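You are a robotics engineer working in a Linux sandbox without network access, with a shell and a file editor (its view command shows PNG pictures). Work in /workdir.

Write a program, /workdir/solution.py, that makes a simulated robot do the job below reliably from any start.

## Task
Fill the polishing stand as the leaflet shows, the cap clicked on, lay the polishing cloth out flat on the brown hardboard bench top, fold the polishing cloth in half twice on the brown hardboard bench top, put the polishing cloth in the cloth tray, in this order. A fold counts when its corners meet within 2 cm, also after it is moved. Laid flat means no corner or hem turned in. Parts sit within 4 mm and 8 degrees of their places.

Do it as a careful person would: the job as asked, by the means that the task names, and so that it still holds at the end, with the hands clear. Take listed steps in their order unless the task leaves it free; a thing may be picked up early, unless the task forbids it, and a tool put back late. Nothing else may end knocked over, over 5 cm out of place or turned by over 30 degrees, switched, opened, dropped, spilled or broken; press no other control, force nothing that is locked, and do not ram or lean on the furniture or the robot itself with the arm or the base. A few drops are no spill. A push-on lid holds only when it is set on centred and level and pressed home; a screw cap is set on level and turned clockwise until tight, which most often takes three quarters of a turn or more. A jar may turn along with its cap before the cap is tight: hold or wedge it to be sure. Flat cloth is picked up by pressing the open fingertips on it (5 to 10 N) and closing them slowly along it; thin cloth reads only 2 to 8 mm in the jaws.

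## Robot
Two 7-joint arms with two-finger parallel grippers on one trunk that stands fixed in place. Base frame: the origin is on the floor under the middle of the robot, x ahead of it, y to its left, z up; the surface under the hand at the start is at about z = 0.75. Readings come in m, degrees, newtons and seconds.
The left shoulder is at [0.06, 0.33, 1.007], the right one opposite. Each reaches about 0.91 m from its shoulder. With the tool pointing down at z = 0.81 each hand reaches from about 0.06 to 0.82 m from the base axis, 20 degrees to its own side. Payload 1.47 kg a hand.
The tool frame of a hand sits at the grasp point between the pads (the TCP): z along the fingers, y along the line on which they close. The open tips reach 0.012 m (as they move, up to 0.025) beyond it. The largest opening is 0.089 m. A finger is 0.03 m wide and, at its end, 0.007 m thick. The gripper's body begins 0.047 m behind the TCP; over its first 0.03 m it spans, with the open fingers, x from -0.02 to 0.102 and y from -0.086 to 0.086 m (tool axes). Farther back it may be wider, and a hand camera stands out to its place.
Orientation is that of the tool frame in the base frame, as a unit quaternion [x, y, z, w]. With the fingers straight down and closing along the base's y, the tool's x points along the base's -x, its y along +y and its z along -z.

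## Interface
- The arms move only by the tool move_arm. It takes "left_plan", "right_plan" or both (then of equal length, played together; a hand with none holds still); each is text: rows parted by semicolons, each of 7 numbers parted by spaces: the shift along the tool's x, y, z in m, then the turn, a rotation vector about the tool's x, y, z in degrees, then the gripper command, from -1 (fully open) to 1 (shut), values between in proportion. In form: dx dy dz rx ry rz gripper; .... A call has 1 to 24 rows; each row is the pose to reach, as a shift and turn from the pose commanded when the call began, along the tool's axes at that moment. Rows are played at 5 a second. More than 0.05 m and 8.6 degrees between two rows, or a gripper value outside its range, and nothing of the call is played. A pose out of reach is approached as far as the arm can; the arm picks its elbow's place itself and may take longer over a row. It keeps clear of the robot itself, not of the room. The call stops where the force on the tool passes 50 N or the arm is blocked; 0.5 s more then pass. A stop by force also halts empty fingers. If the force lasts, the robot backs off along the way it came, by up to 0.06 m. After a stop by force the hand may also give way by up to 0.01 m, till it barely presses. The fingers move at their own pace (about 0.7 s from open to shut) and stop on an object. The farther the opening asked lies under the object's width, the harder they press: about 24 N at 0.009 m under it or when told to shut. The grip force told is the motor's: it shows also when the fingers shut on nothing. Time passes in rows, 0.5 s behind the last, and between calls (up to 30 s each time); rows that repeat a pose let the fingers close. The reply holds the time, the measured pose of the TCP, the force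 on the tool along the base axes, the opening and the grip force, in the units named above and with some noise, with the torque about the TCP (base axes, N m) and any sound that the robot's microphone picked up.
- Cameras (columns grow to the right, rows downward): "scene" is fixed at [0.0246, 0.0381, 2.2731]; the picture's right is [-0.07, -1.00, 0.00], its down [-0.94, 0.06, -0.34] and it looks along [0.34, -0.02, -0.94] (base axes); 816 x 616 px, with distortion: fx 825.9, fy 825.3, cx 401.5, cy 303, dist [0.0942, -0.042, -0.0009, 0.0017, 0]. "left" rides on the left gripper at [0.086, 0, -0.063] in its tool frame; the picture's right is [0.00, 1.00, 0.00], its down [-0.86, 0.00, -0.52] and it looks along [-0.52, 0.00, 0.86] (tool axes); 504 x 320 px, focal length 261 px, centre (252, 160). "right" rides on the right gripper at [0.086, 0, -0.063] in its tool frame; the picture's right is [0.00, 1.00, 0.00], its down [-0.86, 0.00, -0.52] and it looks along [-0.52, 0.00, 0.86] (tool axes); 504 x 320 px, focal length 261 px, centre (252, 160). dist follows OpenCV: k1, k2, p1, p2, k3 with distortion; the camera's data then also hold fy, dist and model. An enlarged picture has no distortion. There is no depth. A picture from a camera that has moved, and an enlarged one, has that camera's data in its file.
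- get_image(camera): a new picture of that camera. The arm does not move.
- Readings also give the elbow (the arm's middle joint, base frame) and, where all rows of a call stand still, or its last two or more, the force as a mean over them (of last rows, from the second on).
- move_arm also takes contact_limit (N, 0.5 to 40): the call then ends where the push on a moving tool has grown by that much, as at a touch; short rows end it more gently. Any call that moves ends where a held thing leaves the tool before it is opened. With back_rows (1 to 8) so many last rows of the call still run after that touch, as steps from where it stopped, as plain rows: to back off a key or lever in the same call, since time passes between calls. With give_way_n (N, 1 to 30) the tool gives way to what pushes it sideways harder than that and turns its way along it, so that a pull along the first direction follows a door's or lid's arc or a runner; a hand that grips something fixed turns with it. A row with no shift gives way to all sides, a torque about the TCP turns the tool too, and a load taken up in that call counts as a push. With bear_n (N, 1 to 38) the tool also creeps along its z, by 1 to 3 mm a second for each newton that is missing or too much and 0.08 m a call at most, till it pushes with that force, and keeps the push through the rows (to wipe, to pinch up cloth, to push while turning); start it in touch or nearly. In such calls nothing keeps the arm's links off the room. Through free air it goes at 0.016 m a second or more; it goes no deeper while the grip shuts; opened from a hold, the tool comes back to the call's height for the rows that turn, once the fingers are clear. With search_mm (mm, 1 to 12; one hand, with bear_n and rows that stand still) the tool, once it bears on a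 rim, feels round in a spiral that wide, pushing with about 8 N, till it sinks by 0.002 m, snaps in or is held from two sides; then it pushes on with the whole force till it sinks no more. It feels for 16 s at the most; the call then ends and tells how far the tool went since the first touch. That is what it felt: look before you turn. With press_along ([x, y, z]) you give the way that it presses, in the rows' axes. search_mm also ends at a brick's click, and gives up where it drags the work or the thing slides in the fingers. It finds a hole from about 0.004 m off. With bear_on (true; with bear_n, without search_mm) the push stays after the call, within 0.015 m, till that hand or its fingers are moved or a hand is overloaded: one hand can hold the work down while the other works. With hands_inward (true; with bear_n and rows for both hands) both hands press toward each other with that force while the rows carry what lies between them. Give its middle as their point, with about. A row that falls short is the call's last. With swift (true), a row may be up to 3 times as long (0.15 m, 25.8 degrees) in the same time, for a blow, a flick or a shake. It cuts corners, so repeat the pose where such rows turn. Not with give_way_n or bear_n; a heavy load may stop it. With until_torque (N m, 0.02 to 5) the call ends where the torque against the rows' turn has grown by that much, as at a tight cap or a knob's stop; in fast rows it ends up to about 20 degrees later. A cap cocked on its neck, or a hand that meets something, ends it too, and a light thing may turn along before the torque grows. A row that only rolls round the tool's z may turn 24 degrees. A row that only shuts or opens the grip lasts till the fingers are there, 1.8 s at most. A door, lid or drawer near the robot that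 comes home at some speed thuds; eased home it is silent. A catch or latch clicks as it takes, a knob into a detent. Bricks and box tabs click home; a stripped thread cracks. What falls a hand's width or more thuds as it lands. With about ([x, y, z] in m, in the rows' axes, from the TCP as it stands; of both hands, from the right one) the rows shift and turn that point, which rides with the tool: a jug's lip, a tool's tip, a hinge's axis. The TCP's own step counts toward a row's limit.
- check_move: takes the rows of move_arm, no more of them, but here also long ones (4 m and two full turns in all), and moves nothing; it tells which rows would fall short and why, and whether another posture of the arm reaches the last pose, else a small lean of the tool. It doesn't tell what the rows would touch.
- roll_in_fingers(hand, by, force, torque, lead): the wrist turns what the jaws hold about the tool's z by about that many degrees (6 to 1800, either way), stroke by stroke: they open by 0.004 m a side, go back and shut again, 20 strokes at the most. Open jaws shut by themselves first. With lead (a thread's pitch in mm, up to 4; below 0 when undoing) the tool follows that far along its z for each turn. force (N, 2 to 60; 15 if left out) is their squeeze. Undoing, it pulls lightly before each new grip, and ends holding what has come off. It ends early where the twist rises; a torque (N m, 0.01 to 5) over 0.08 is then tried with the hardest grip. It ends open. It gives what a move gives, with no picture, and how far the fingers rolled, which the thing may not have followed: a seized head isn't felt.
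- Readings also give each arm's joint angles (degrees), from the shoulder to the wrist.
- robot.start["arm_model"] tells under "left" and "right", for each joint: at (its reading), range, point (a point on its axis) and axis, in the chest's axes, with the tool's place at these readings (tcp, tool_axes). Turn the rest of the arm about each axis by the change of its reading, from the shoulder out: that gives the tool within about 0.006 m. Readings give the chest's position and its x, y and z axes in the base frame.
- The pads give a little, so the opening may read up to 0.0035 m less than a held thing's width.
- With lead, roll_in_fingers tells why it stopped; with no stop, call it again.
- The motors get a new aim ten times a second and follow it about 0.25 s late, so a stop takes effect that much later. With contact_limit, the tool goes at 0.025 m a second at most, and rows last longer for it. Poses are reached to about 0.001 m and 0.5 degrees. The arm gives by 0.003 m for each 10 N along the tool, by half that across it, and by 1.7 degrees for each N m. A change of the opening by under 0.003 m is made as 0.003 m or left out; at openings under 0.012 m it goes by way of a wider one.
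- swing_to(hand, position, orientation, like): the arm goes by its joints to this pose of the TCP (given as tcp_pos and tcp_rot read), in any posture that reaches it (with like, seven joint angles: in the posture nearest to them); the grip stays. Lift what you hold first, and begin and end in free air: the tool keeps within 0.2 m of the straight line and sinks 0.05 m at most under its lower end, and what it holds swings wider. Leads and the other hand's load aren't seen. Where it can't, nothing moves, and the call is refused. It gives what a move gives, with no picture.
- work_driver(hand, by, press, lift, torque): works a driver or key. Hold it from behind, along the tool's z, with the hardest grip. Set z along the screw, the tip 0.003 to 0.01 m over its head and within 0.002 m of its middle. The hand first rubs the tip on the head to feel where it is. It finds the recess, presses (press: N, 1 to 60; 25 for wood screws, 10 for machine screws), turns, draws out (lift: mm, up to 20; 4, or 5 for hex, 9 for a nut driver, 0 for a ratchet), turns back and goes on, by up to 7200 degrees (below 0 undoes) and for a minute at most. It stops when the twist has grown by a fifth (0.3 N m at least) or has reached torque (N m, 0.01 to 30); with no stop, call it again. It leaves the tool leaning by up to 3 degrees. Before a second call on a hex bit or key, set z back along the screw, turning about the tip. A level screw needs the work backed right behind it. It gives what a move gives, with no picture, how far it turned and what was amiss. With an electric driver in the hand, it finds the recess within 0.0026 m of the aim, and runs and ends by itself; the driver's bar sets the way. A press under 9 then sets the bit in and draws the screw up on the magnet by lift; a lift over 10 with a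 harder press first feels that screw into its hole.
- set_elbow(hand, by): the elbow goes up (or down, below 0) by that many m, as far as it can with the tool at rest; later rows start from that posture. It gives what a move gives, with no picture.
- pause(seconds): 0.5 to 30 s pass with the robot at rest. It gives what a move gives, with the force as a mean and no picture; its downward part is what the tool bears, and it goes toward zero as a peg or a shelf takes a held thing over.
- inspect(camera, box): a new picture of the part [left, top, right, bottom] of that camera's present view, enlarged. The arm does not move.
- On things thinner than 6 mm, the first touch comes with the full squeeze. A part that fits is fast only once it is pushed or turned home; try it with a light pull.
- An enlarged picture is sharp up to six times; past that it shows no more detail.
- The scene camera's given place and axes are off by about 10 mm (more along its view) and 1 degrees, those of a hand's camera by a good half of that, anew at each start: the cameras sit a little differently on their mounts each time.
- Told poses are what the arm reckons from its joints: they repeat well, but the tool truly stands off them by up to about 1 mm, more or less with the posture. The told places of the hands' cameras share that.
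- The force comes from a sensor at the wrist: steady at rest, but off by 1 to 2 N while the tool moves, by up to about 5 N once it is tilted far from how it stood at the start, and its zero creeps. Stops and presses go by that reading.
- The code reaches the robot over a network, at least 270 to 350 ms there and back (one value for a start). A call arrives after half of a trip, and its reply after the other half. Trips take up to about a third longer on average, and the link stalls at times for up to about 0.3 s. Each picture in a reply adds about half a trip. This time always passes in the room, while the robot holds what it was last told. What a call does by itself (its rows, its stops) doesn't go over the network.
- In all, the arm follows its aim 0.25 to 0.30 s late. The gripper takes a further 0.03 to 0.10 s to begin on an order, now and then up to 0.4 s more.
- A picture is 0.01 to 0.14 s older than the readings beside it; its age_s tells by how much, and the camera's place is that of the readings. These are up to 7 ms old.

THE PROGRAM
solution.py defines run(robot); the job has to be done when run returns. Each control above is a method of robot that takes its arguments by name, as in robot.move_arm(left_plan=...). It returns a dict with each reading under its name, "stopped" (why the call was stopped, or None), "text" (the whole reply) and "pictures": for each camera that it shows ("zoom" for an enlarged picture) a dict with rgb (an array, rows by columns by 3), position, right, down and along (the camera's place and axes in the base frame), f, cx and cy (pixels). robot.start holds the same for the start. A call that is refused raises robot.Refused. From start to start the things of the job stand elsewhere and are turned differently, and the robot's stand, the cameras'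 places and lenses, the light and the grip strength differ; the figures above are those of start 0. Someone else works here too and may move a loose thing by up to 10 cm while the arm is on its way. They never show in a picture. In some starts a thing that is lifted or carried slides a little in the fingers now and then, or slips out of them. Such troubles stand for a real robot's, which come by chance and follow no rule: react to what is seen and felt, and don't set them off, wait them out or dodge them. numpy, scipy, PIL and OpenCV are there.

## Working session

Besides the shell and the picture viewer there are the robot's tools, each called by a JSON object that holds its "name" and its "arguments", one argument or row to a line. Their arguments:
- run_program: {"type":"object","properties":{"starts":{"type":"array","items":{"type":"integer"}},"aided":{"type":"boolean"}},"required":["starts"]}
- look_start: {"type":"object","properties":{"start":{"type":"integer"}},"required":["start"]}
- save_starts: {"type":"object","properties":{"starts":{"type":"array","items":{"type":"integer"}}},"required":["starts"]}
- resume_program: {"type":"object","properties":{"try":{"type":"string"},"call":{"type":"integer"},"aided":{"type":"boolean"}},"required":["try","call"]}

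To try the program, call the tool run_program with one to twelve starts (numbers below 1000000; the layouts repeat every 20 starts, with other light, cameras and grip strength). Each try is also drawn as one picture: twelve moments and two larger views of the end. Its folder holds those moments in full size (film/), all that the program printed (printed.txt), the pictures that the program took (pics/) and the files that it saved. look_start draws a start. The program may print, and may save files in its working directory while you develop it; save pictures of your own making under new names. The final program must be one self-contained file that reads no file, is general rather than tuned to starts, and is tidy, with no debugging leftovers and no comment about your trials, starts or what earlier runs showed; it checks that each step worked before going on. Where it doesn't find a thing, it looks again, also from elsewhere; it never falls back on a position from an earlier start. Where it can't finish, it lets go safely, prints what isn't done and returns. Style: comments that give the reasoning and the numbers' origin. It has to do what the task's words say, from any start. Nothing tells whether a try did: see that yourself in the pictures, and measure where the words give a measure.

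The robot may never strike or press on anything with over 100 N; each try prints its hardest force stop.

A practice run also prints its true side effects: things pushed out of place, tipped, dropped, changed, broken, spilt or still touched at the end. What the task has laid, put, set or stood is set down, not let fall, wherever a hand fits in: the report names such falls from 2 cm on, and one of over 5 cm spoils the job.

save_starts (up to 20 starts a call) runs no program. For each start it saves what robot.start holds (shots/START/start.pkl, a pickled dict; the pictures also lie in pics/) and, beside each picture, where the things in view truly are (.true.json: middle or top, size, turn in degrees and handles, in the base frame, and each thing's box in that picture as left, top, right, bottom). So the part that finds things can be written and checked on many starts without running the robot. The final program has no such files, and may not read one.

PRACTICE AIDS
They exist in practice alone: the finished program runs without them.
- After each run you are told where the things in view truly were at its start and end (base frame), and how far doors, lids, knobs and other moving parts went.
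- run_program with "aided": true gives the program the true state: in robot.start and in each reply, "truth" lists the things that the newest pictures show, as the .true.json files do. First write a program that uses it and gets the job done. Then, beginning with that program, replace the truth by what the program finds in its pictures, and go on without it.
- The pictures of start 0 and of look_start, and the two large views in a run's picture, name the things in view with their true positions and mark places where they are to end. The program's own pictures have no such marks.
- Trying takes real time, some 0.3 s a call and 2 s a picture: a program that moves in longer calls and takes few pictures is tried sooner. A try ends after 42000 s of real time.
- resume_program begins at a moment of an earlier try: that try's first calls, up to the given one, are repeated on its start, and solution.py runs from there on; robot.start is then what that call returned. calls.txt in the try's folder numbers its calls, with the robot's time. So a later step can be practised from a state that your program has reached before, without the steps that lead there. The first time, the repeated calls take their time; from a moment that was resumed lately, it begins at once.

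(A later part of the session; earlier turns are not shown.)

```bash
cd /workdir; cat src/74_fold.py src/76_stow.py
```

```text
# ----------------------------------------------------------------------------
# Folding the cloth
# ----------------------------------------------------------------------------

MID_OPENING = 0.05      # for a pinch across the middle of a hem
DROP = (SIDE - MID_OPENING) / 2         # what hangs below the fingers from such a pinch
# Fingertips behind their last place and over the bench while they lay the two hanging halves down.
# The low hems are first dragged for some centimetres, lest one that curls forward be rolled under.
LAY_HALVES = [(DROP + 0.075, DROP + 0.02), (DROP + 0.06, DROP + 0.002), (DROP - 0.005, DROP - 0.025), (0.04, 0.04), (0.0, 0.008)]
LEAST_SKEW = 0.006      # with so much, the bottom layer stands out far enough at one end to be pinched with the top one
# Shares of the way and heights of the fingertips. They go up and down at 45 degrees, so that the cloth hangs
# straight from them: a lower way drags the other half along, and a higher one rolls the crease too far.
CARRY = [(0.07, 0.028), (0.2, 0.056), (0.5, 0.113), (0.545, 0.113), (0.99, 0.01), (1.0, 0.01)]
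PAIR_OPENING = 0.05     # for a pinch of both layers from their edge
PAIR_RIDGE = 0.039      # the length of cloth that it takes up
PAIR_STEP = 0.0023      # what two layers measure under a pressing fingertip
PAIR_PRESS = 9.0


class Folder:
    """Folds once by lifting the cloth along its middle, and again by carrying one short end over to the other."""

    def __init__(self, place):
        self.place, self.hands, self.rig, self.z = place, place.hands, place.rig, place.z

    # The first fold

    def mid_grips(self, outline):
        """Stances that pinch the middles of the left and the right hem, the cameras inward if that can be.

        Where the cloth lies too square for the bottom layer to stand out at either end, a slanted crease makes it do so.
        """
        middle, ahead, _, _ = outline.axes(X)
        skew = self.skew(outline)
        slant = math.copysign(max(0.0, LEAST_SKEW - abs(skew)) / 3, skew)
        spots = []
        for side in (1, -1):
            out = side * left_of(ahead)
            inside = np.mean(sorted(outline.quad, key=lambda xy: xy @ out)[2:], axis=0) - 0.03 * out + side * slant * ahead
            spots.append(inside + (outline.extent(inside, out, 0.06) - FINGER_HALF) * out)
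        grip = Stance.on(*spots)
        for turns in itertools.product((-90, 90), (90, -90)):
            yaws = grip.angle + np.array(turns)
            pitches = [next(self.hands.pitches_for(arm, xy, yaw, MID_OPENING), None)
                       for arm, xy, yaw in zip(self.rig.arms, spots, yaws)]
            if None not in pitches:
                yield grip.but(yaws=yaws, pitches=pitches)

    def drape_plan(self, outline):
        """The grip and the stances that lift the cloth and lay it down with its crease on the far side; or None."""
        for spot, grip in itertools.product(self.strip_places(), self.mid_grips(outline)):
            last = Stance(spot + (SIDE / 4 - MID_OPENING / 2) * X, 0.0, 0.0, grip.half + 0.001, grip.yaws - grip.angle)
            way = [grip.but(height=0.05), grip.but(height=LAY_HALVES[0][1])] + [
                last.but(middle=last.middle - far * X, height=height) for far, height in LAY_HALVES]
            if self.hands.can_take(grip, MID_OPENING) and self.hands.allows(way + [last.but(middle=last.middle + 0.05 * X)]):
                log("  drape to", spot - self.place.site, grip.yaws, grip.pitches)  #D
                return grip, way
        log("  no way to drape")  #D
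        return None

    def strip_places(self):
        """Middles for the once folded cloth; first those where a hand can best carry either end over."""
        site = self.place.site

        def cost(spot):
            plans = [self.carry_plan(spot - ahead * SIDE / 2, ahead) for ahead in (Y, -Y)]
            return sum(plan[0] if plan else 9 for plan in plans) + 4 * abs(spot[0] - 0.44) + 8 * abs(spot[1] - site[1])

        spots = itertools.product(np.arange(0, site[0] - self.place.edge - SIDE / 4 - 0.03, 0.02), (0, 0.02, -0.02))
        return sorted((site + [-back, aside] for back, aside in spots), key=cost)[:6]

    @staticmethod
    def skew(outline):
        """How far the flat cloth's far hem lies to the left of its near one."""
        middle, ahead, _, _ = outline.axes(X)
        near, far = np.split(np.array(sorted(outline.quad, key=lambda xy: xy @ ahead)), 2)
        along = unit(sum(max(hem, key=lambda xy: xy @ left_of(ahead)) - hem.mean(axis=0) for hem in (near, far)))
        return (far.mean(axis=0) - near.mean(axis=0)) @ along

    def once(self, outline):
        """Fold the flat cloth; returns its outline, or None if it has to be laid out anew."""
        hands, arms = self.hands, self.rig.arms
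        for _ in range(4):
            plan, folded = self.drape_plan(outline), False
            if plan:
                folded = self.drape(outline, *plan)
            else:
                self.place.swivel(outline, -heading(outline.axes(X)[1]), self.place.site)
            outline = self.place.look()
            if folded:
                return outline if outline.is_folded(1) else None
            if not outline.is_flat():
                break
        return None

    def drape(self, outline, grip, way):
        """Both halves hang alike from a pinch across the middle, so their corners meet when they are laid down."""
        hands, arms = self.hands, self.rig.arms
        spots = self.place.poise(outline, grip, MID_OPENING)
        hands.pinch(spots, dict.fromkeys(spots, np.zeros(2))) if spots else None
        if not all(arm.grip == 0 for arm in arms) or not hands.hold():
            hands.retreat(grip, MID_OPENING)
            return False
        hands.glide(way, 0.015)
        hands.leave(arms, X, 2)
        return True

    # The second fold

    def carry_plan(self, start, ahead):
        """The cost, the arm and the yaw and pitch of a hand that can carry a short end over from `start`; or None."""
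        plans = []
        for arm, side, pitch in itertools.product(self.rig.arms, (90, -90), (0, 3, -3, 7)):
            yaw = arm.azimuth(start) + wrap(heading(ahead) + side - arm.azimuth(start))
            R = tool(yaw, pitch)
            ways = [(PAIR_OPENING / 2, 0.0, PAIR_OPENING), (PAIR_OPENING / 2, POISED, PAIR_OPENING),
                    (SIDE / 2, 0.115, 0.0), (SIDE + 0.025, 0.008, LEAVE[0][2])]
            poses = [(at(start + far * ahead, self.z + height) - tip_reach(opening) * R[:, 2], R, opening)
                     for far, height, opening in ways]
            if all(abs(arm.twist(p, R)) < 140 and self.hands.room(p, R, opening) > 0.006 and arm.bends(p, R)
                   for p, R, opening in poses):
                reach = max(np.linalg.norm(p[:2] - arm.shoulder) for p, _, _ in poses)
                plans.append((abs(pitch) / 10 + reach + abs(yaw - arm.azimuth(start)) / 300, arm, yaw, pitch))
        return min(plans, key=lambda plan: plan[0], default=None)

    @staticmethod
    def step_roll(opening):
        """The roll that has one fingertip on the bench and the other, 0.007 m thick like it, on two layers."""
        return math.degrees(PAIR_STEP / (max(opening, 0.012) + 0.007))

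    def take_pair(self, arm, hem, ahead, yaw, pitch):
        """Pinch both layers of a short end from its edge.

        Both fingers must bear: the inner one to pin the bottom layer, the outer one so that this cannot slip
        under it. They do so within about a degree of roll, which the wrist's torque shows.
        """
        rig, xy = self.rig, hem + (PAIR_OPENING / 2 - BEYOND_HEM) * ahead
        sense, trim = np.sign(ahead @ direction(yaw + 90)), 0.0
        rig.pause()
        force, torque = arm.force, arm.torque
        if not self.hands.land({arm: xy}, PAIR_PRESS):
            return False

        def pose(opening):
            R = tool(yaw, pitch, sense * (self.step_roll(opening) + trim))
            p = at(xy + ahead * (PAIR_OPENING - opening) / 2 - tip_reach(opening) * R[:2, 2], 0)
            return at(p, level - lowest(finger_boxes(opening), p, R)), R, opening

        for _ in range(4):
            push = arm.force - force
            lever = np.cross(UP, arm.torque - torque - np.cross(arm.tip - arm.p, push))[:2] @ ahead / max(push[2], 3.0)
            log("   pinch lever %.0f trim %.1f F %.1f" % (1000 * lever, trim, push[2]))  #D
            if abs(lever) < 0.009:
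                break
            # The load passes from one finger to the other, 0.055 m, over about 1.7 degrees.
            trim += lever * 1.7 / 0.055
            R = tool(yaw, pitch, sense * (self.step_roll(PAIR_OPENING) + trim))
            rig.follow({arm: [(at(xy, arm.tip[2]) - tip_reach(PAIR_OPENING) * R[:, 2], R, None)] + [(None, None, None)] * 4},
                       onward=True, bear_n=PAIR_PRESS)
        level = lowest(finger_boxes(arm.grip), arm.p, arm.R)
        rig.follow({arm: [pose(opening) for opening in [*np.linspace(arm.grip, 0, 11)[1:], 0, 0]]},
                   onward=True, bear_n=PAIR_PRESS)
        log("   pinch w %.1f" % (1000 * arm.width))  #D
        return arm.width > ONE_LAYER

    def carry(self, outline, start, goal, arm, yaw, pitch):
        """One attempt to carry the end at `start` over to that at `goal`; False if it was not taken."""
        rig, hands, ahead = self.rig, self.hands, unit(goal - start)
        xy = start + (PAIR_OPENING / 2 - BEYOND_HEM) * ahead
        R = tool(yaw, pitch, self.step_roll(PAIR_OPENING) * np.sign(ahead @ direction(yaw + 90)))
        rig.park(rig.other(arm))
        rig.travel({arm: (at(xy, self.z + POISED) - tip_reach(PAIR_OPENING) * R[:, 2], R, PAIR_OPENING)}, self.z + CROSSING, ROW_STEP)
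        if not (self.place.in_place(outline, {arm: xy}) and self.take_pair(arm, start, ahead, yaw, pitch)):
            hands.withdraw([arm], PAIR_OPENING)
            return False
        R, held, end = tool(yaw, pitch), arm.tip[:2], goal - PAIR_RIDGE * ahead

        def pose(xy, height):
            return at(xy, self.z + height) - tip_reach(0.0) * R[:, 2], R, None

        way = [pose(held + share * (end - held), height) for share, height in CARRY]
        self.spy("pinch", arm, outline, goal, ahead)  #D
        rig.follow({arm: way[:2]}, 0.02, onward=True)
        self.spy("lift", arm, outline, goal, ahead)  #D
        rig.follow({arm: way[2:3]}, 0.02, onward=True)
        self.spy("mid", arm, outline, goal, ahead)  #D
        rig.follow({arm: way[3:]}, 0.02, onward=True)
        self.spy("last", arm, outline, goal, ahead)  #D
        hands.leave([arm], ahead, 4)
        return True

    def spy(self, *a):  #D
        pass  #D

    def again(self, outline, sense):
        """Fold the once folded cloth again, carrying an end to the left if `sense` is 1, else to the right.

        Returns its outline and the way to the corner where the creases meet, or None like `once`.
        """
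        crease = X
        for _ in range(4):
            middle, crease, _, _ = outline.axes(crease)
            ahead = sense * left_of(crease)
            start = middle - ahead * outline.extent(middle, -ahead, 2 * FINGER_HALF, 90)
            goal = middle + ahead * outline.extent(middle, ahead, 2 * FINGER_HALF)
            plan = self.carry_plan(start, ahead)
            if not plan:
                log("  no way to fold")  #D
                outline, crease = self.place.align(outline, crease, -crease, self.strip_places()[0])
                continue
            hand = plan[1:]
            log("  carry", start, goal, hand[0].name, hand[1:])  #D
            folded = self.carry(outline, start, goal, *hand)
            outline = self.place.look()
            if folded:
                return (outline, unit(crease + unit(start - goal))) if outline.is_folded(2) else None
            if not outline.is_folded(1):
                break
        return None
# ----------------------------------------------------------------------------
# Putting the cloth in the tray
# ----------------------------------------------------------------------------

TENT_INSET = 0.025      # so far from its tip a corner just fits between the open fingers
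TENT_PRESS = 4.0        # N, to keep the fingertips on the bench so that the bottom layer cannot slip under them
HALF_DIAGONAL = 0.113   # of the folded cloth
TOW_HEIGHT = 0.075      # the cloth then slopes down from the fingers over the tray's wall


class Stower:
    """Tows the folded cloth into the tray by its heart, the corner where the two creases meet.

    The fingers stand on either side of that corner and squeeze it up into a small tent. That
    takes all layers and draws each alike; a grip on one side would shift them on each other.
    """

    def __init__(self, place):
        self.place, self.hands, self.rig, self.z = place, place.hands, place.rig, place.z
        self.arm = place.right

    def put_away(self, outline, heart):
        """Put the cloth, whose heart points about to `heart`, in the tray; False if it does not lie folded in there."""
        place = self.place
        place.look_at_tray()
        for _ in range(4):
            if place.beyond_tray(outline.middle) > 0.04:
                toward = unit(place.tray.T[:2, 3] - place.site)
                outline, side = place.align(outline, spun(heart, 45), spun(toward, 45), place.site)
                heart = spun(side, -45)
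                if not outline.is_folded(2):
                    return False
            heart = self.stow(outline, heart)
            outline = place.look_at_tray()
            if outline.whole and place.beyond_tray(outline.points).max() < 0.006:
                return outline.is_folded(2)
            if not outline.whole or place.beyond_tray(outline.middle) > 0.04:
                outline = place.look()
        return False

    def trail(self, start, out):
        """Places, headings and heights for fingertips that tow the cloth in along a diagonal of the tray."""
        tray = self.place.tray.T
        centre, middle = tray[:2, 3], start - (HALF_DIAGONAL - TENT_INSET) * out
        axis = max((direction(heading(tray[:, 0]) + 45 + 90 * k) for k in range(4)),
                   key=lambda axis: axis @ (centre - middle + 0.05 * out))
        goal = centre + (HALF_DIAGONAL - TENT_INSET) * axis
        far = np.linalg.norm(goal - start)
        # A trailer lags behind a turn, so the way overdoes it.
        gate = goal - min(0.55 * far, 0.2) * spun(axis, 0.5 * wrap(heading(axis) - heading(out)))
        share = np.linspace(0, 1, 200)[:, None]
        handles = [start, start + 0.15 * far * out, gate, gate, goal]
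        path = sum(math.comb(4, k) * share ** k * (1 - share) ** (4 - k) * handle for k, handle in enumerate(handles))
        # The cloth follows like a trailer, and the hand turns with it.
        axle, way = start - 0.11 * out, []
        for xy in path:
            axle = xy + 0.11 * unit(axle - xy)
            way.append((xy, heading(xy - axle), min(TOW_HEIGHT, TRAY_FLOOR + 0.003 + min(
                1.2 * np.linalg.norm(xy - start), 0.6 * np.linalg.norm(goal - xy)))))
        return way[7::8]

    def pose(self, xy, R, height, opening):
        """The pose that has the lowest edge of the fingertips at a height over a place."""
        p, R = self.arm.leaning(at(xy, self.z + height), R, opening)
        return at(p, self.z + height - lowest(finger_boxes(opening), at(p, 0), R)), R

    def stow(self, outline, heart):
        """One attempt; returns the way that the heart points after it."""
        rig, arm, hands = self.rig, self.arm, self.hands
        out = spun(outline.axes(spun(heart, 45))[1], -45)
        start = max(outline.box, key=lambda xy: xy @ out) - TENT_INSET * out
        way = self.trail(start, out)
        spin = min((0, 180), key=lambda spin: max(abs(wrap(yaw + spin - arm.azimuth(xy))) for xy, yaw, _ in way))
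        yaw = arm.azimuth(start) + wrap(heading(out) + spin - arm.azimuth(start))
        pitch = next(hands.pitches_for(arm, start, yaw, OPEN), None)
        log("  stow spin", spin, "pitch", pitch, "turn %.0f" % wrap(way[-1][1] - heading(out)))  #D
        if pitch is None:
            return out
        rig.park(self.place.left)
        rig.travel({arm: (*self.pose(start, tool(yaw, pitch), POISED, OPEN), OPEN)}, self.z + CROSSING, ROW_STEP)
        if self.place.in_place(outline, {arm: start}) and hands.land({arm: start}, TENT_PRESS):
            rig.follow({arm: [(None, None, opening) for opening in [*np.linspace(OPEN, 0, 12)[1:], 0, 0]]},
                       onward=True, bear_n=TENT_PRESS)
            log("   tent w %.1f" % (1000 * arm.width))  #D
            for first in range(0, len(way), 5):
                part = way[first:first + 5]
                # Should the tray have been moved, the last part of the way may come down on its wall.
                care = {"contact_limit": 6} if part[-1] is way[-1] else {}
                if arm.width < ONE_LAYER or rig.follow(
                        {arm: [(*self.pose(xy, tool(yaw + spin), height, 0.0), 0.0) for xy, yaw, height in part]},
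                        0.012, onward=True, **care):
                    log("   tow ends", first, "w %.1f" % (1000 * arm.width))  #D
                    break
                out = direction(part[2][1])
        # The tent must have room to sink, or it would cling to the fingers.
        opening = next((wide for wide in (0.06, 0.05, 0.04, 0.03) if hands.room(arm.p, arm.R, wide) > 0.004), 0.02)
        hands.withdraw([arm], opening)
        return out
```

```bash
cd /workdir; cat src/50_outline.py src/72_flatten.py
```

```text
# ----------------------------------------------------------------------------
# The cloth as the cameras see it
# ----------------------------------------------------------------------------

SIDE = 0.312            # of the square cloth's outline when it lies flat, m
THICKNESS = 0.002


class Corner:
    """A pointed place of the outline.

    `before` and `after` are the directions of the two edges away from it, going
    anticlockwise; `flaw` tells how unlike a true corner of the cloth it is, and
    `way` how far round the outline it lies.
    """

    def __init__(self, xy, before, after, flaw, way):
        self.xy, self.before, self.after, self.flaw, self.way = xy, before, after, flaw, way
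        self.inward = unit(before + after)


class Outline:
    """The cloth's footprint: what all views agree to be yellow at the bench's level."""

    def __init__(self, views, chart, z):
        self.chart, self.views = chart, views
        points = chart.points(z + THICKNESS)
        seen = sum(view.sample(view.clear, points) for view in views)
        other = sum(view.sample((1 - view.mask("yellow")) * view.clear, points) for view in views)
        yellow = ((seen > 0.9) & (other < 0.5 * np.maximum(1, seen - 1))).astype(np.uint8)
        yellow = cv2.morphologyEx(yellow, cv2.MORPH_CLOSE, np.ones((3, 3), np.uint8))
        contours, _ = cv2.findContours(yellow, cv2.RETR_EXTERNAL, cv2.CHAIN_APPROX_NONE)
        contour = max(contours, key=cv2.contourArea, default=np.zeros((1, 1, 2), np.int32))
        self.area = cv2.contourArea(contour) * chart.cell ** 2
        self.share = self.area / SIDE ** 2
        self.mask = cv2.drawContours(np.zeros_like(yellow), [contour], -1, 1, -1)
        self.points = chart.place(contour[:, 0])
        if cv2.contourArea(self.points.astype(np.float32), True) < 0:
            self.points = self.points[::-1]
        self.length = cv2.arcLength(contour, True) * chart.cell
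        self.middle = chart.low + np.array(ndimage.center_of_mass(self.mask)) * chart.cell
        self.whole = bool(np.all(seen[cv2.dilate(self.mask, np.ones((5, 5), np.uint8)) > 0] > 0.9))

    @cached_property
    def corners(self):
        """The places where two straight edges meet at about a right angle, anticlockwise."""
        way = np.r_[0, np.cumsum(np.linalg.norm(np.diff(self.points, axis=0), axis=1))]
        points = np.array([np.interp(np.arange(0, way[-1], 0.002), way, axis) for axis in self.points.T]).T
        found = []
        for k in range(len(points)):
            sides = [points[(k + sense * np.arange(3, 19)) % len(points)] for sense in (-1, 1)]
            lines = [np.linalg.svd(side - side.mean(axis=0))[2][0] for side in sides]
            before, after = [line * np.sign(line @ (side[-1] - side[0])) for line, side in zip(lines, sides)]
            angle, xy, flaw = wrap(heading(before) - heading(after)), points[k], 99.0
            if 20 < angle < 140:
                s = np.linalg.solve(np.c_[before, -after], sides[1].mean(axis=0) - sides[0].mean(axis=0))[0]
                point = sides[0].mean(axis=0) + s * before
                bent = sum(np.std((side - point) @ left_of(line)) for side, line in zip(sides, lines))
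                blunt = np.linalg.norm(point - xy)
                xy, flaw = point if blunt < 0.005 else xy, abs(angle - 88) / 25 + bent / 0.002 + blunt / 0.004
            found.append(Corner(xy, before, after, flaw, 0.002 * k))
        least = ndimage.minimum_filter1d([corner.flaw for corner in found], 21, mode="wrap")
        return [corner for corner, best in zip(found, least) if corner.flaw == best < 99]

    @cached_property
    def quad(self):
        """The four corners that span the largest area, anticlockwise."""
        hull = cv2.approxPolyDP(cv2.convexHull((1000 * self.points).astype(np.float32)), 1.5, True)[:, 0] / 1000
        fours = hull[list(itertools.combinations(range(len(hull)), 4))] if len(hull) > 3 else self.box[None]
        a, b = fours[:, 2] - fours[:, 0], fours[:, 3] - fours[:, 1]
        areas = a[:, 0] * b[:, 1] - a[:, 1] * b[:, 0]
        best = np.abs(areas).argmax()
        quad = fours[best][::1 if areas[best] > 0 else -1].astype(float)
        # The picture blunts a corner; where its edges meet is truer.
        return np.array([next((corner.xy for corner in self.corners if np.linalg.norm(corner.xy - xy) < 0.006), xy)
                         for xy in quad])

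    @property
    def sides(self):
        return np.linalg.norm(self.quad - np.roll(self.quad, -1, axis=0), axis=1)

    @property
    def diagonals(self):
        return np.linalg.norm(self.quad[:2] - self.quad[2:], axis=1)

    @property
    def waviness(self):
        """How far the outline strays from the straight lines between its four corners."""
        quad = (1000 * self.quad).astype(np.float32)
        return max(abs(cv2.pointPolygonTest(quad, (float(x), float(y)), True)) for x, y in 1000 * self.points[::3]) / 1000

    @cached_property
    def box(self):
        """The corners of the least rectangle round the outline."""
        return cv2.boxPoints(cv2.minAreaRect((1000 * self.points).astype(np.float32))).astype(float) / 1000

    def axes(self, near):
        """Middle of that rectangle, its axis nearest to a direction, and its size along and across that."""
        u, v = sorted((self.box[1] - self.box[0], self.box[2] - self.box[1]), key=lambda e: -abs(unit(e) @ near))
        return self.box.mean(axis=0), unit(u) * np.sign(u @ near), np.linalg.norm(u), np.linalg.norm(v)

    def depth(self, xy):
        """How far inside the outline a place lies; below zero outside."""
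        return cv2.pointPolygonTest((1000 * self.points).astype(np.float32), (1000.0 * xy[0], 1000.0 * xy[1]), True) / 1000

    def gap(self, apex):
        """How far the cloth stays from a corner of its box; 0 if it has a sharp corner there."""
        tip = max(self.points, key=lambda xy: xy @ (apex - self.box.mean(axis=0)))
        sharp = any(corner.flaw < 2.0 and np.linalg.norm(corner.xy - tip) < 0.007 for corner in self.corners)
        gap = -self.depth(apex)
        # The picture's blur and a slight curl blunt a corner by up to 8 mm.
        return 0.0 if sharp or gap < 0.008 else gap

    def is_flat(self, slack=0.012):
        """A corner turned in by as little as 15 mm bends the outline by 20; a pleat takes area and length.

        `slack` is how much a side may fall short. The weave may lie a little skew.
        """
        return (self.whole and self.share > 0.99 and self.waviness < 0.011
                and SIDE - slack < self.sides.min() and self.sides.max() < SIDE + 0.014
                and np.abs(self.diagonals - math.sqrt(2) * SIDE).max() < 0.02)

    def is_folded(self, times):
        """Whether the outline is the half or the quarter of the square that folds with meeting corners give."""
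        short, long = sorted(self.axes(X)[2:])
        return (self.whole and abs(self.share * 2 ** times - 1.03) < 0.09
                and short < 0.172 and long < (0.335 if times == 1 else 0.178))

    def extent(self, origin, toward, width, percentile=50):
        """How far the cloth reaches from a point on it, measured over some width."""
        ahead, aside = (self.points - origin) @ toward, (self.points - origin) @ left_of(toward)
        ahead = ahead[(ahead > 0) & (np.abs(aside) < width / 2)]
        return np.percentile(ahead, percentile) if len(ahead) else 0.0

    def hem_near(self, corner, along, inward, inset):
        """Where a finger that comes from outside meets the hem that runs `along` from a corner."""
        inside = corner + inset * along + 0.02 * inward
        return inside - inward * np.clip(self.extent(inside, -inward, 2 * FINGER_HALF, 90), 0.01, 0.03)

    def differs(self, view, xy, z):
        """The shares of the cloth and of the bare bench round a place that a new view shows otherwise."""
        offsets = np.stack(np.mgrid[-0.06:0.061:0.003, -0.06:0.061:0.003], -1)
        points = np.dstack([xy + offsets, np.full(offsets.shape[:2], z + THICKNESS)])
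        was, now = self.chart.lookup(self.mask, points[..., :2]) > 0.5, view.sample(view.mask("yellow"), points) > 0.5
        seen = view.sees(points)
        return (seen & was & ~now).sum() / max(seen.sum(), 1), (seen & ~was & now).sum() / max(seen.sum(), 1)
# ----------------------------------------------------------------------------
# Laying the cloth out flat
# ----------------------------------------------------------------------------

# Fingertips behind their last place and over the bench while they lay hanging cloth down. Its
# low hem touches first and is dragged for some centimetres, which draws the sheet straight.
LAY_OPEN = [(0.345, 0.27), (0.28, 0.235), (0.16, 0.14), (0.04, 0.045), (0.0, 0.01)]
# The same from before the bench: the low hem hangs over its edge, which strokes it straight.
LAY_OVER_EDGE = [(0.345, 0.23), (0.28, 0.19), (0.16, 0.12), (0.04, 0.04), (0.0, 0.01)]
HANG = 0.31             # fingertips over the bench when the cloth hangs free from a hem
NEARLY_OPEN = 0.78      # from this share of its area on, what is amiss lies along the hems
SMALL_FLAP = 0.03       # the gap left by a turned corner that is too light to drop open when it hangs
ON_CLOTH = 0.02         # so much further in, both fingers stand on the cloth and take only its top layer


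class Spreader:
    """Opens the cloth by hanging it from two corners and laying it down; then brushes and pulls out what is left."""

    def __init__(self, place):
        self.place, self.hands, self.rig, self.z = place, place.hands, place.rig, place.z
        self.spoiled = []                  # corners that have been tried in vain

    def flatten(self, loose=None):
        """Work on the cloth until it lies flat; returns its outline.

        If it has been folded, `loose` is the way from its middle to its own corners.
        """
        idle, best, brushed, pulls, self.spoiled = 0, 0.0, [], 0, []
        for step in range(60):
            outline = self.place.look()
            # After much work, a lack of length that is too slight for a turned hem will do.
            if outline.is_flat(0.008 if step < 15 and pulls < 2 else 0.012):
                return outline
            if step == 0 and loose is not None:
                if outline.share < 0.45:
                    self.gather(outline, sorted(outline.corners, key=lambda corner: -corner.xy @ loose)[:1])
                    continue
                idle, best = 1, outline.share
            if self.place.beyond_tray(outline.points).min() < -0.02:
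                self.gather(outline, outline.corners)
                continue
            if outline.share > 0.93:
                flaps = [(apex, outline.gap(apex)) for apex in outline.box if outline.gap(apex)]
                fresh = [(apex, gap) for apex, gap in flaps if all(np.linalg.norm(apex - xy) > 0.1 for xy in brushed)]
                log("  gaps", [round(1000 * gap) for _, gap in flaps], len(fresh))  #D
                if fresh and max(gap for _, gap in flaps) < SMALL_FLAP:
                    brushed += [apex for apex, _ in fresh]
                    if any([self.brush(outline, *flap) for flap in fresh]):
                        continue
                if not flaps and outline.share > 0.96 and pulls < 2 and self.pull(outline):
                    pulls += 1
                    continue
            # What has been tried stays in doubt until the cloth lies more open than before.
            if outline.share > min(best + 0.05, NEARLY_OPEN):
                idle, best, self.spoiled = 0, outline.share, self.spoiled[-2:] if outline.share < NEARLY_OPEN else []
            idle, brushed, pulls = idle + 1, [], 0
            if idle <= 7 and self.spread(outline, idle > 1):
                continue
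            if idle > 7 or outline.share < 0.3 or (idle > 1 and outline.share < 0.6):
                self.gather(outline, outline.corners)
                idle, best = 0, 0.0
            else:
                self.place.swivel(outline, wrap(-heading(outline.axes(X)[1]), 90) if idle == 1 else 45, self.place.site)
        raise Trouble("the cloth does not lie flat")

    # Lifting

    def doubt(self, corner):
        return corner.flaw + 3.0 * sum(np.linalg.norm(corner.xy - xy) < 0.05 for xy in self.spoiled)

    def pairs(self, outline):
        """Pairs of corners, anticlockwise, the likeliest ends of one hem first."""
        pairs = []
        for a, b in itertools.permutations(outline.corners, 2):
            chord, way = b.xy - a.xy, (b.way - a.way) % outline.length
            if 0.1 < np.linalg.norm(chord) < SIDE + 0.013 and way < 0.42:
                between = [c.flaw for c in outline.corners if 0.03 < (c.way - a.way) % outline.length < way - 0.03]
                cost = (self.doubt(a) + self.doubt(b) + 1.5 * (2 - (a.after - b.before) @ unit(chord))
                        + 2 * max(0.0, 2.5 - min(between, default=9)) + 20 * max(0.0, way - SIDE - 0.02)
                        + 20 * max(0.0, 0.2 - way))
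                pairs.append((cost, a, b))
        return sorted(pairs, key=lambda pair: pair[0])

    def spread_plans(self, outline, stuck):
        """Ways to take two corners, with their costs; the cloth is then laid down toward `sense` times x.

        That always turns it over, as a ridge opens well only when it is pushed over from behind.
        A corner that looks true is taken from its edge, unless that has led nowhere.
        """
        for (cost, a, b), sense in itertools.product(self.pairs(outline)[:8], (1, -1)):
            ends = [(a, a.after, left_of(a.after)), (b, b.before, -left_of(b.before))][::sense]
            hems = [outline.hem_near(corner.xy, along, inward, HEM_INSET) + inward * ON_CLOTH
                    * (stuck or corner.flaw > (3.0 if outline.share > NEARLY_OPEN else 1.6)) for corner, along, inward in ends]
            inwards, angle = [inward for *_, inward in ends], Stance.on(*hems).angle
            if abs(angle) < 110:
                # Turning far in the air tangles a heap.
                cost += (1.2 - outline.share) * abs(angle) / 35
                for effort, grip in self.hands.hem_grips(hems, inwards, 1, 3):
                    yield cost + effort, grip, inwards, sense

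    def lays(self, grip, sense):
        """The stances that lift the cloth and those that lay it down, the better way first."""
        place = self.place
        last = Stance(place.site + sense * (SIDE / 2 - RIDGE) * X, 0.0, 0.0, SIDE / 2 - HEM_INSET,
                      90 * np.sign(grip.yaws - grip.angle))
        ways = [(last.middle[0] - place.edge + 0.02, LAY_OVER_EDGE)] if sense > 0 else []
        for start, way in ways + [(place.run_up(last, sense * X, LAY_OPEN[0][0]), LAY_OPEN)]:
            lay = [last.but(middle=last.middle - sense * (min(far, start) if k else start) * X, height=height)
                   for k, (far, height) in enumerate(way)]
            hang = lay[0].but(height=HANG, half=grip.half)
            yield [grip.toward(hang, share).but(height=min(HANG, 0.08 + 0.4 * share)) for share in np.arange(1, 7) / 6], lay

    def spread(self, outline, stuck):
        """Lift the cloth by two corners and lay it down by dragging; False if no two can be taken."""
        hands, arms = self.hands, self.rig.arms
        plans = sorted(self.spread_plans(outline, stuck), key=lambda plan: plan[0])[:120]
        plan = next(((grip, inwards, sense, lift, lay) for _, grip, inwards, sense in plans if hands.can_take(grip, HEM_OPENING)
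                     for lift, lay in self.lays(grip, sense) if hands.allows(lift + lay)), None)
        if not plan:
            log("  no way to spread")  #D
            return False
        grip, inwards, sense, lift, lay = plan
        log("  spread sense %d angle %.0f stuck %d edge %d" % (sense, grip.angle, stuck, lay[0].height < 0.25), grip.yaws, grip.pitches, *grip.spots, "deep", [round(1000 * outline.depth(xy)) for xy in grip.spots])  #D
        spots = self.place.poise(outline, grip, HEM_OPENING)
        failed = hands.take(spots, dict(zip(arms, inwards)), (0.0, 0.015)) if spots else arms
        if not failed:
            hands.shift({arm: [(0.03 * UP, None), (0.07 * UP, None)] for arm in arms})
            failed = [arm for arm in arms if arm.width < ONE_LAYER]
            if failed:
                hands.shift({arm: [(-0.05 * UP, None)] for arm in arms})
        if failed:
            log("   failed", *[arm.name for arm in failed])  #D
            self.spoiled += [spots[arm] for arm in failed if spots]
            hands.retreat(grip, 0.045)
            return True
        stop = hands.glide(lift)
        half = hands.stretch(2 * lay[0].half + 0.003) if hands.hold() else lay[0].half
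        stop = hands.glide([stance.but(half=half) for stance in lay])
        log("   laid", stop, *[arm.width for arm in arms])  #D
        self.spoiled += [arm.tip[:2] + sense * 0.02 * X for arm in arms]
        hands.leave(arms, sense * X, 1)
        return True

    def gather(self, outline, corners):
        """Lift the cloth by one corner and trail it over the bench, which shakes out folds and bares others."""
        hands, place = self.hands, self.place
        options = []
        for corner, arm, side, deeper in itertools.product(corners, self.rig.arms, (90, -90, 45, -45), (0, 0.03)):
            xy, yaw = corner.xy + (0.047 + deeper) * corner.inward, heading(corner.inward) + side
            yaw = arm.azimuth(xy) + wrap(yaw - arm.azimuth(xy))
            options.append((self.doubt(corner) + (abs(side) < 90) + 75 * deeper + abs(yaw - arm.azimuth(xy)) / 300
                            + 2 * np.linalg.norm(xy - arm.shoulder), arm, xy, yaw))
        options += [(99, arm, outline.middle, yaw) for arm in self.rig.arms for yaw in (0, 45, -45, 90, -90)]
        for _, arm, xy, yaw in sorted(options, key=lambda option: option[0]):
            pitch = next(hands.pitches_for(arm, xy, yaw, 0.065), None)
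            if pitch is not None:
                break
        else:
            raise Trouble("the cloth is out of reach")
        log("  gather", arm.name, xy, yaw, pitch)  #D
        self.rig.park(self.rig.other(arm))
        self.rig.travel({arm: (*arm.leaning(at(xy, self.z + POISED), tool(yaw, pitch), 0.065), 0.065)},
                        self.z + CROSSING + 0.02)
        self.spoiled.append(xy)
        if place.in_place(outline, {arm: xy}):
            hands.pinch({arm: xy}, {arm: np.zeros(2)})
        if arm.grip == 0 and arm.width > ONE_LAYER:
            site, end = place.site, place.site - 0.13 * X
            way = [(xy, 0.1), ((xy + site) / 2, 0.3), (site + 0.1 * X, 0.44), (site + 0.12 * X, 0.33),
                   (site, 0.15), (end + 0.02 * X, 0.04), (end, 0.02)]
            self.rig.follow({arm: [(*arm.leaning(at(spot, self.z + height), tool(yaw * max(0, 1 - k / 2))), None)
                                   for k, (spot, height) in enumerate(way)]}, 0.03, onward=True)
            self.spoiled = [end]
        hands.withdraw([arm], 0.05)

    # Tidying

    def brush(self, outline, apex, gap):
        """Stroke outward over a blunt corner, just clear of one layer: that opens a flap which lies on top."""
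        hands, out = self.hands, unit(apex - outline.box.mean(axis=0))
        # The flap's tip lies twice the gap from where it belongs.
        ends = [apex - (2 * gap + 0.02) * out, apex + 0.005 * out]
        options = [(np.linalg.norm(apex - arm.shoulder) + abs(twist) / 500, arm, arm.azimuth(apex) + twist)
                   for arm in self.rig.arms for side in (90, -90) for twist in [wrap(heading(out) + side - arm.azimuth(apex))]]
        for _, arm, yaw in sorted(options, key=lambda option: option[0]):
            pitches = set.intersection(*[set(hands.pitches_for(arm, xy, yaw, 0.0)) for xy in ends])
            if pitches:
                break
        else:
            return False
        R = tool(yaw, min(pitches, key=abs))
        start, end = [at(xy - tip_reach(0.0) * R[:2, 2], self.z + THICKNESS + 0.0015 - lowest(finger_boxes(0.0), np.zeros(3), R))
                      for xy in ends]
        log("  brush", arm.name, apex, yaw, min(pitches, key=abs))  #D
        self.rig.park(self.rig.other(arm))
        self.rig.travel({arm: (start + 0.03 * UP, R, 0.0)}, self.z + CROSSING + 0.02)
        self.rig.follow({arm: [(start, None, None), (end, None, None)]}, 0.008, onward=True)
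        hands.withdraw([arm])
        return True

    def pull(self, outline):
        """Press down the two corners that lie most too near each other, and slide them to where a flat square has them."""
        hands, quad, middle = self.hands, outline.quad, outline.quad.mean(axis=0)
        spin = heading(sum(spun(corner - middle, -90 * k) for k, corner in enumerate(quad)))
        goals = np.array([middle + (SIDE / math.sqrt(2) + 0.004) * direction(spin + 90 * k) for k in range(4)])
        # A short side means a pleat, while a short diagonal may be a mere skew; it counts half.
        lack = {(k - 1, k): SIDE - outline.sides[k - 1] for k in range(4)}
        lack.update({(k, k + 2): (math.sqrt(2) * SIDE - outline.diagonals[k]) / 2 for k in range(2)})
        ends = sorted(max(lack, key=lack.get), key=lambda k: -quad[k][1])
        start = Stance.on(*[quad[k] + 0.03 * unit(middle - quad[k]) for k in ends])
        end = Stance.on(*[goals[k] + 0.03 * unit(middle - quad[k]) for k in ends])
        if self.place.bench.margin(start.spots + end.spots) < 0.02:
            return False
        for yaws in itertools.product((0, 45, -45, 90, -90), repeat=2):
            if hands.allows([end.but(yaws=yaws)]) and hands.can_take(start.but(yaws=yaws)):
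                break
        else:
            return False
        log("  pull", *[(1000 * (goals[k] - quad[k])).round() for k in ends])  #D
        spots = self.place.poise(outline, start.but(yaws=yaws), 0.0)
        if spots and hands.land(spots, SLIDE):
            hands.slide([end.but(yaws=yaws)], 0.006)
        hands.retreat(start.but(yaws=yaws), 0.0)
        return True
```

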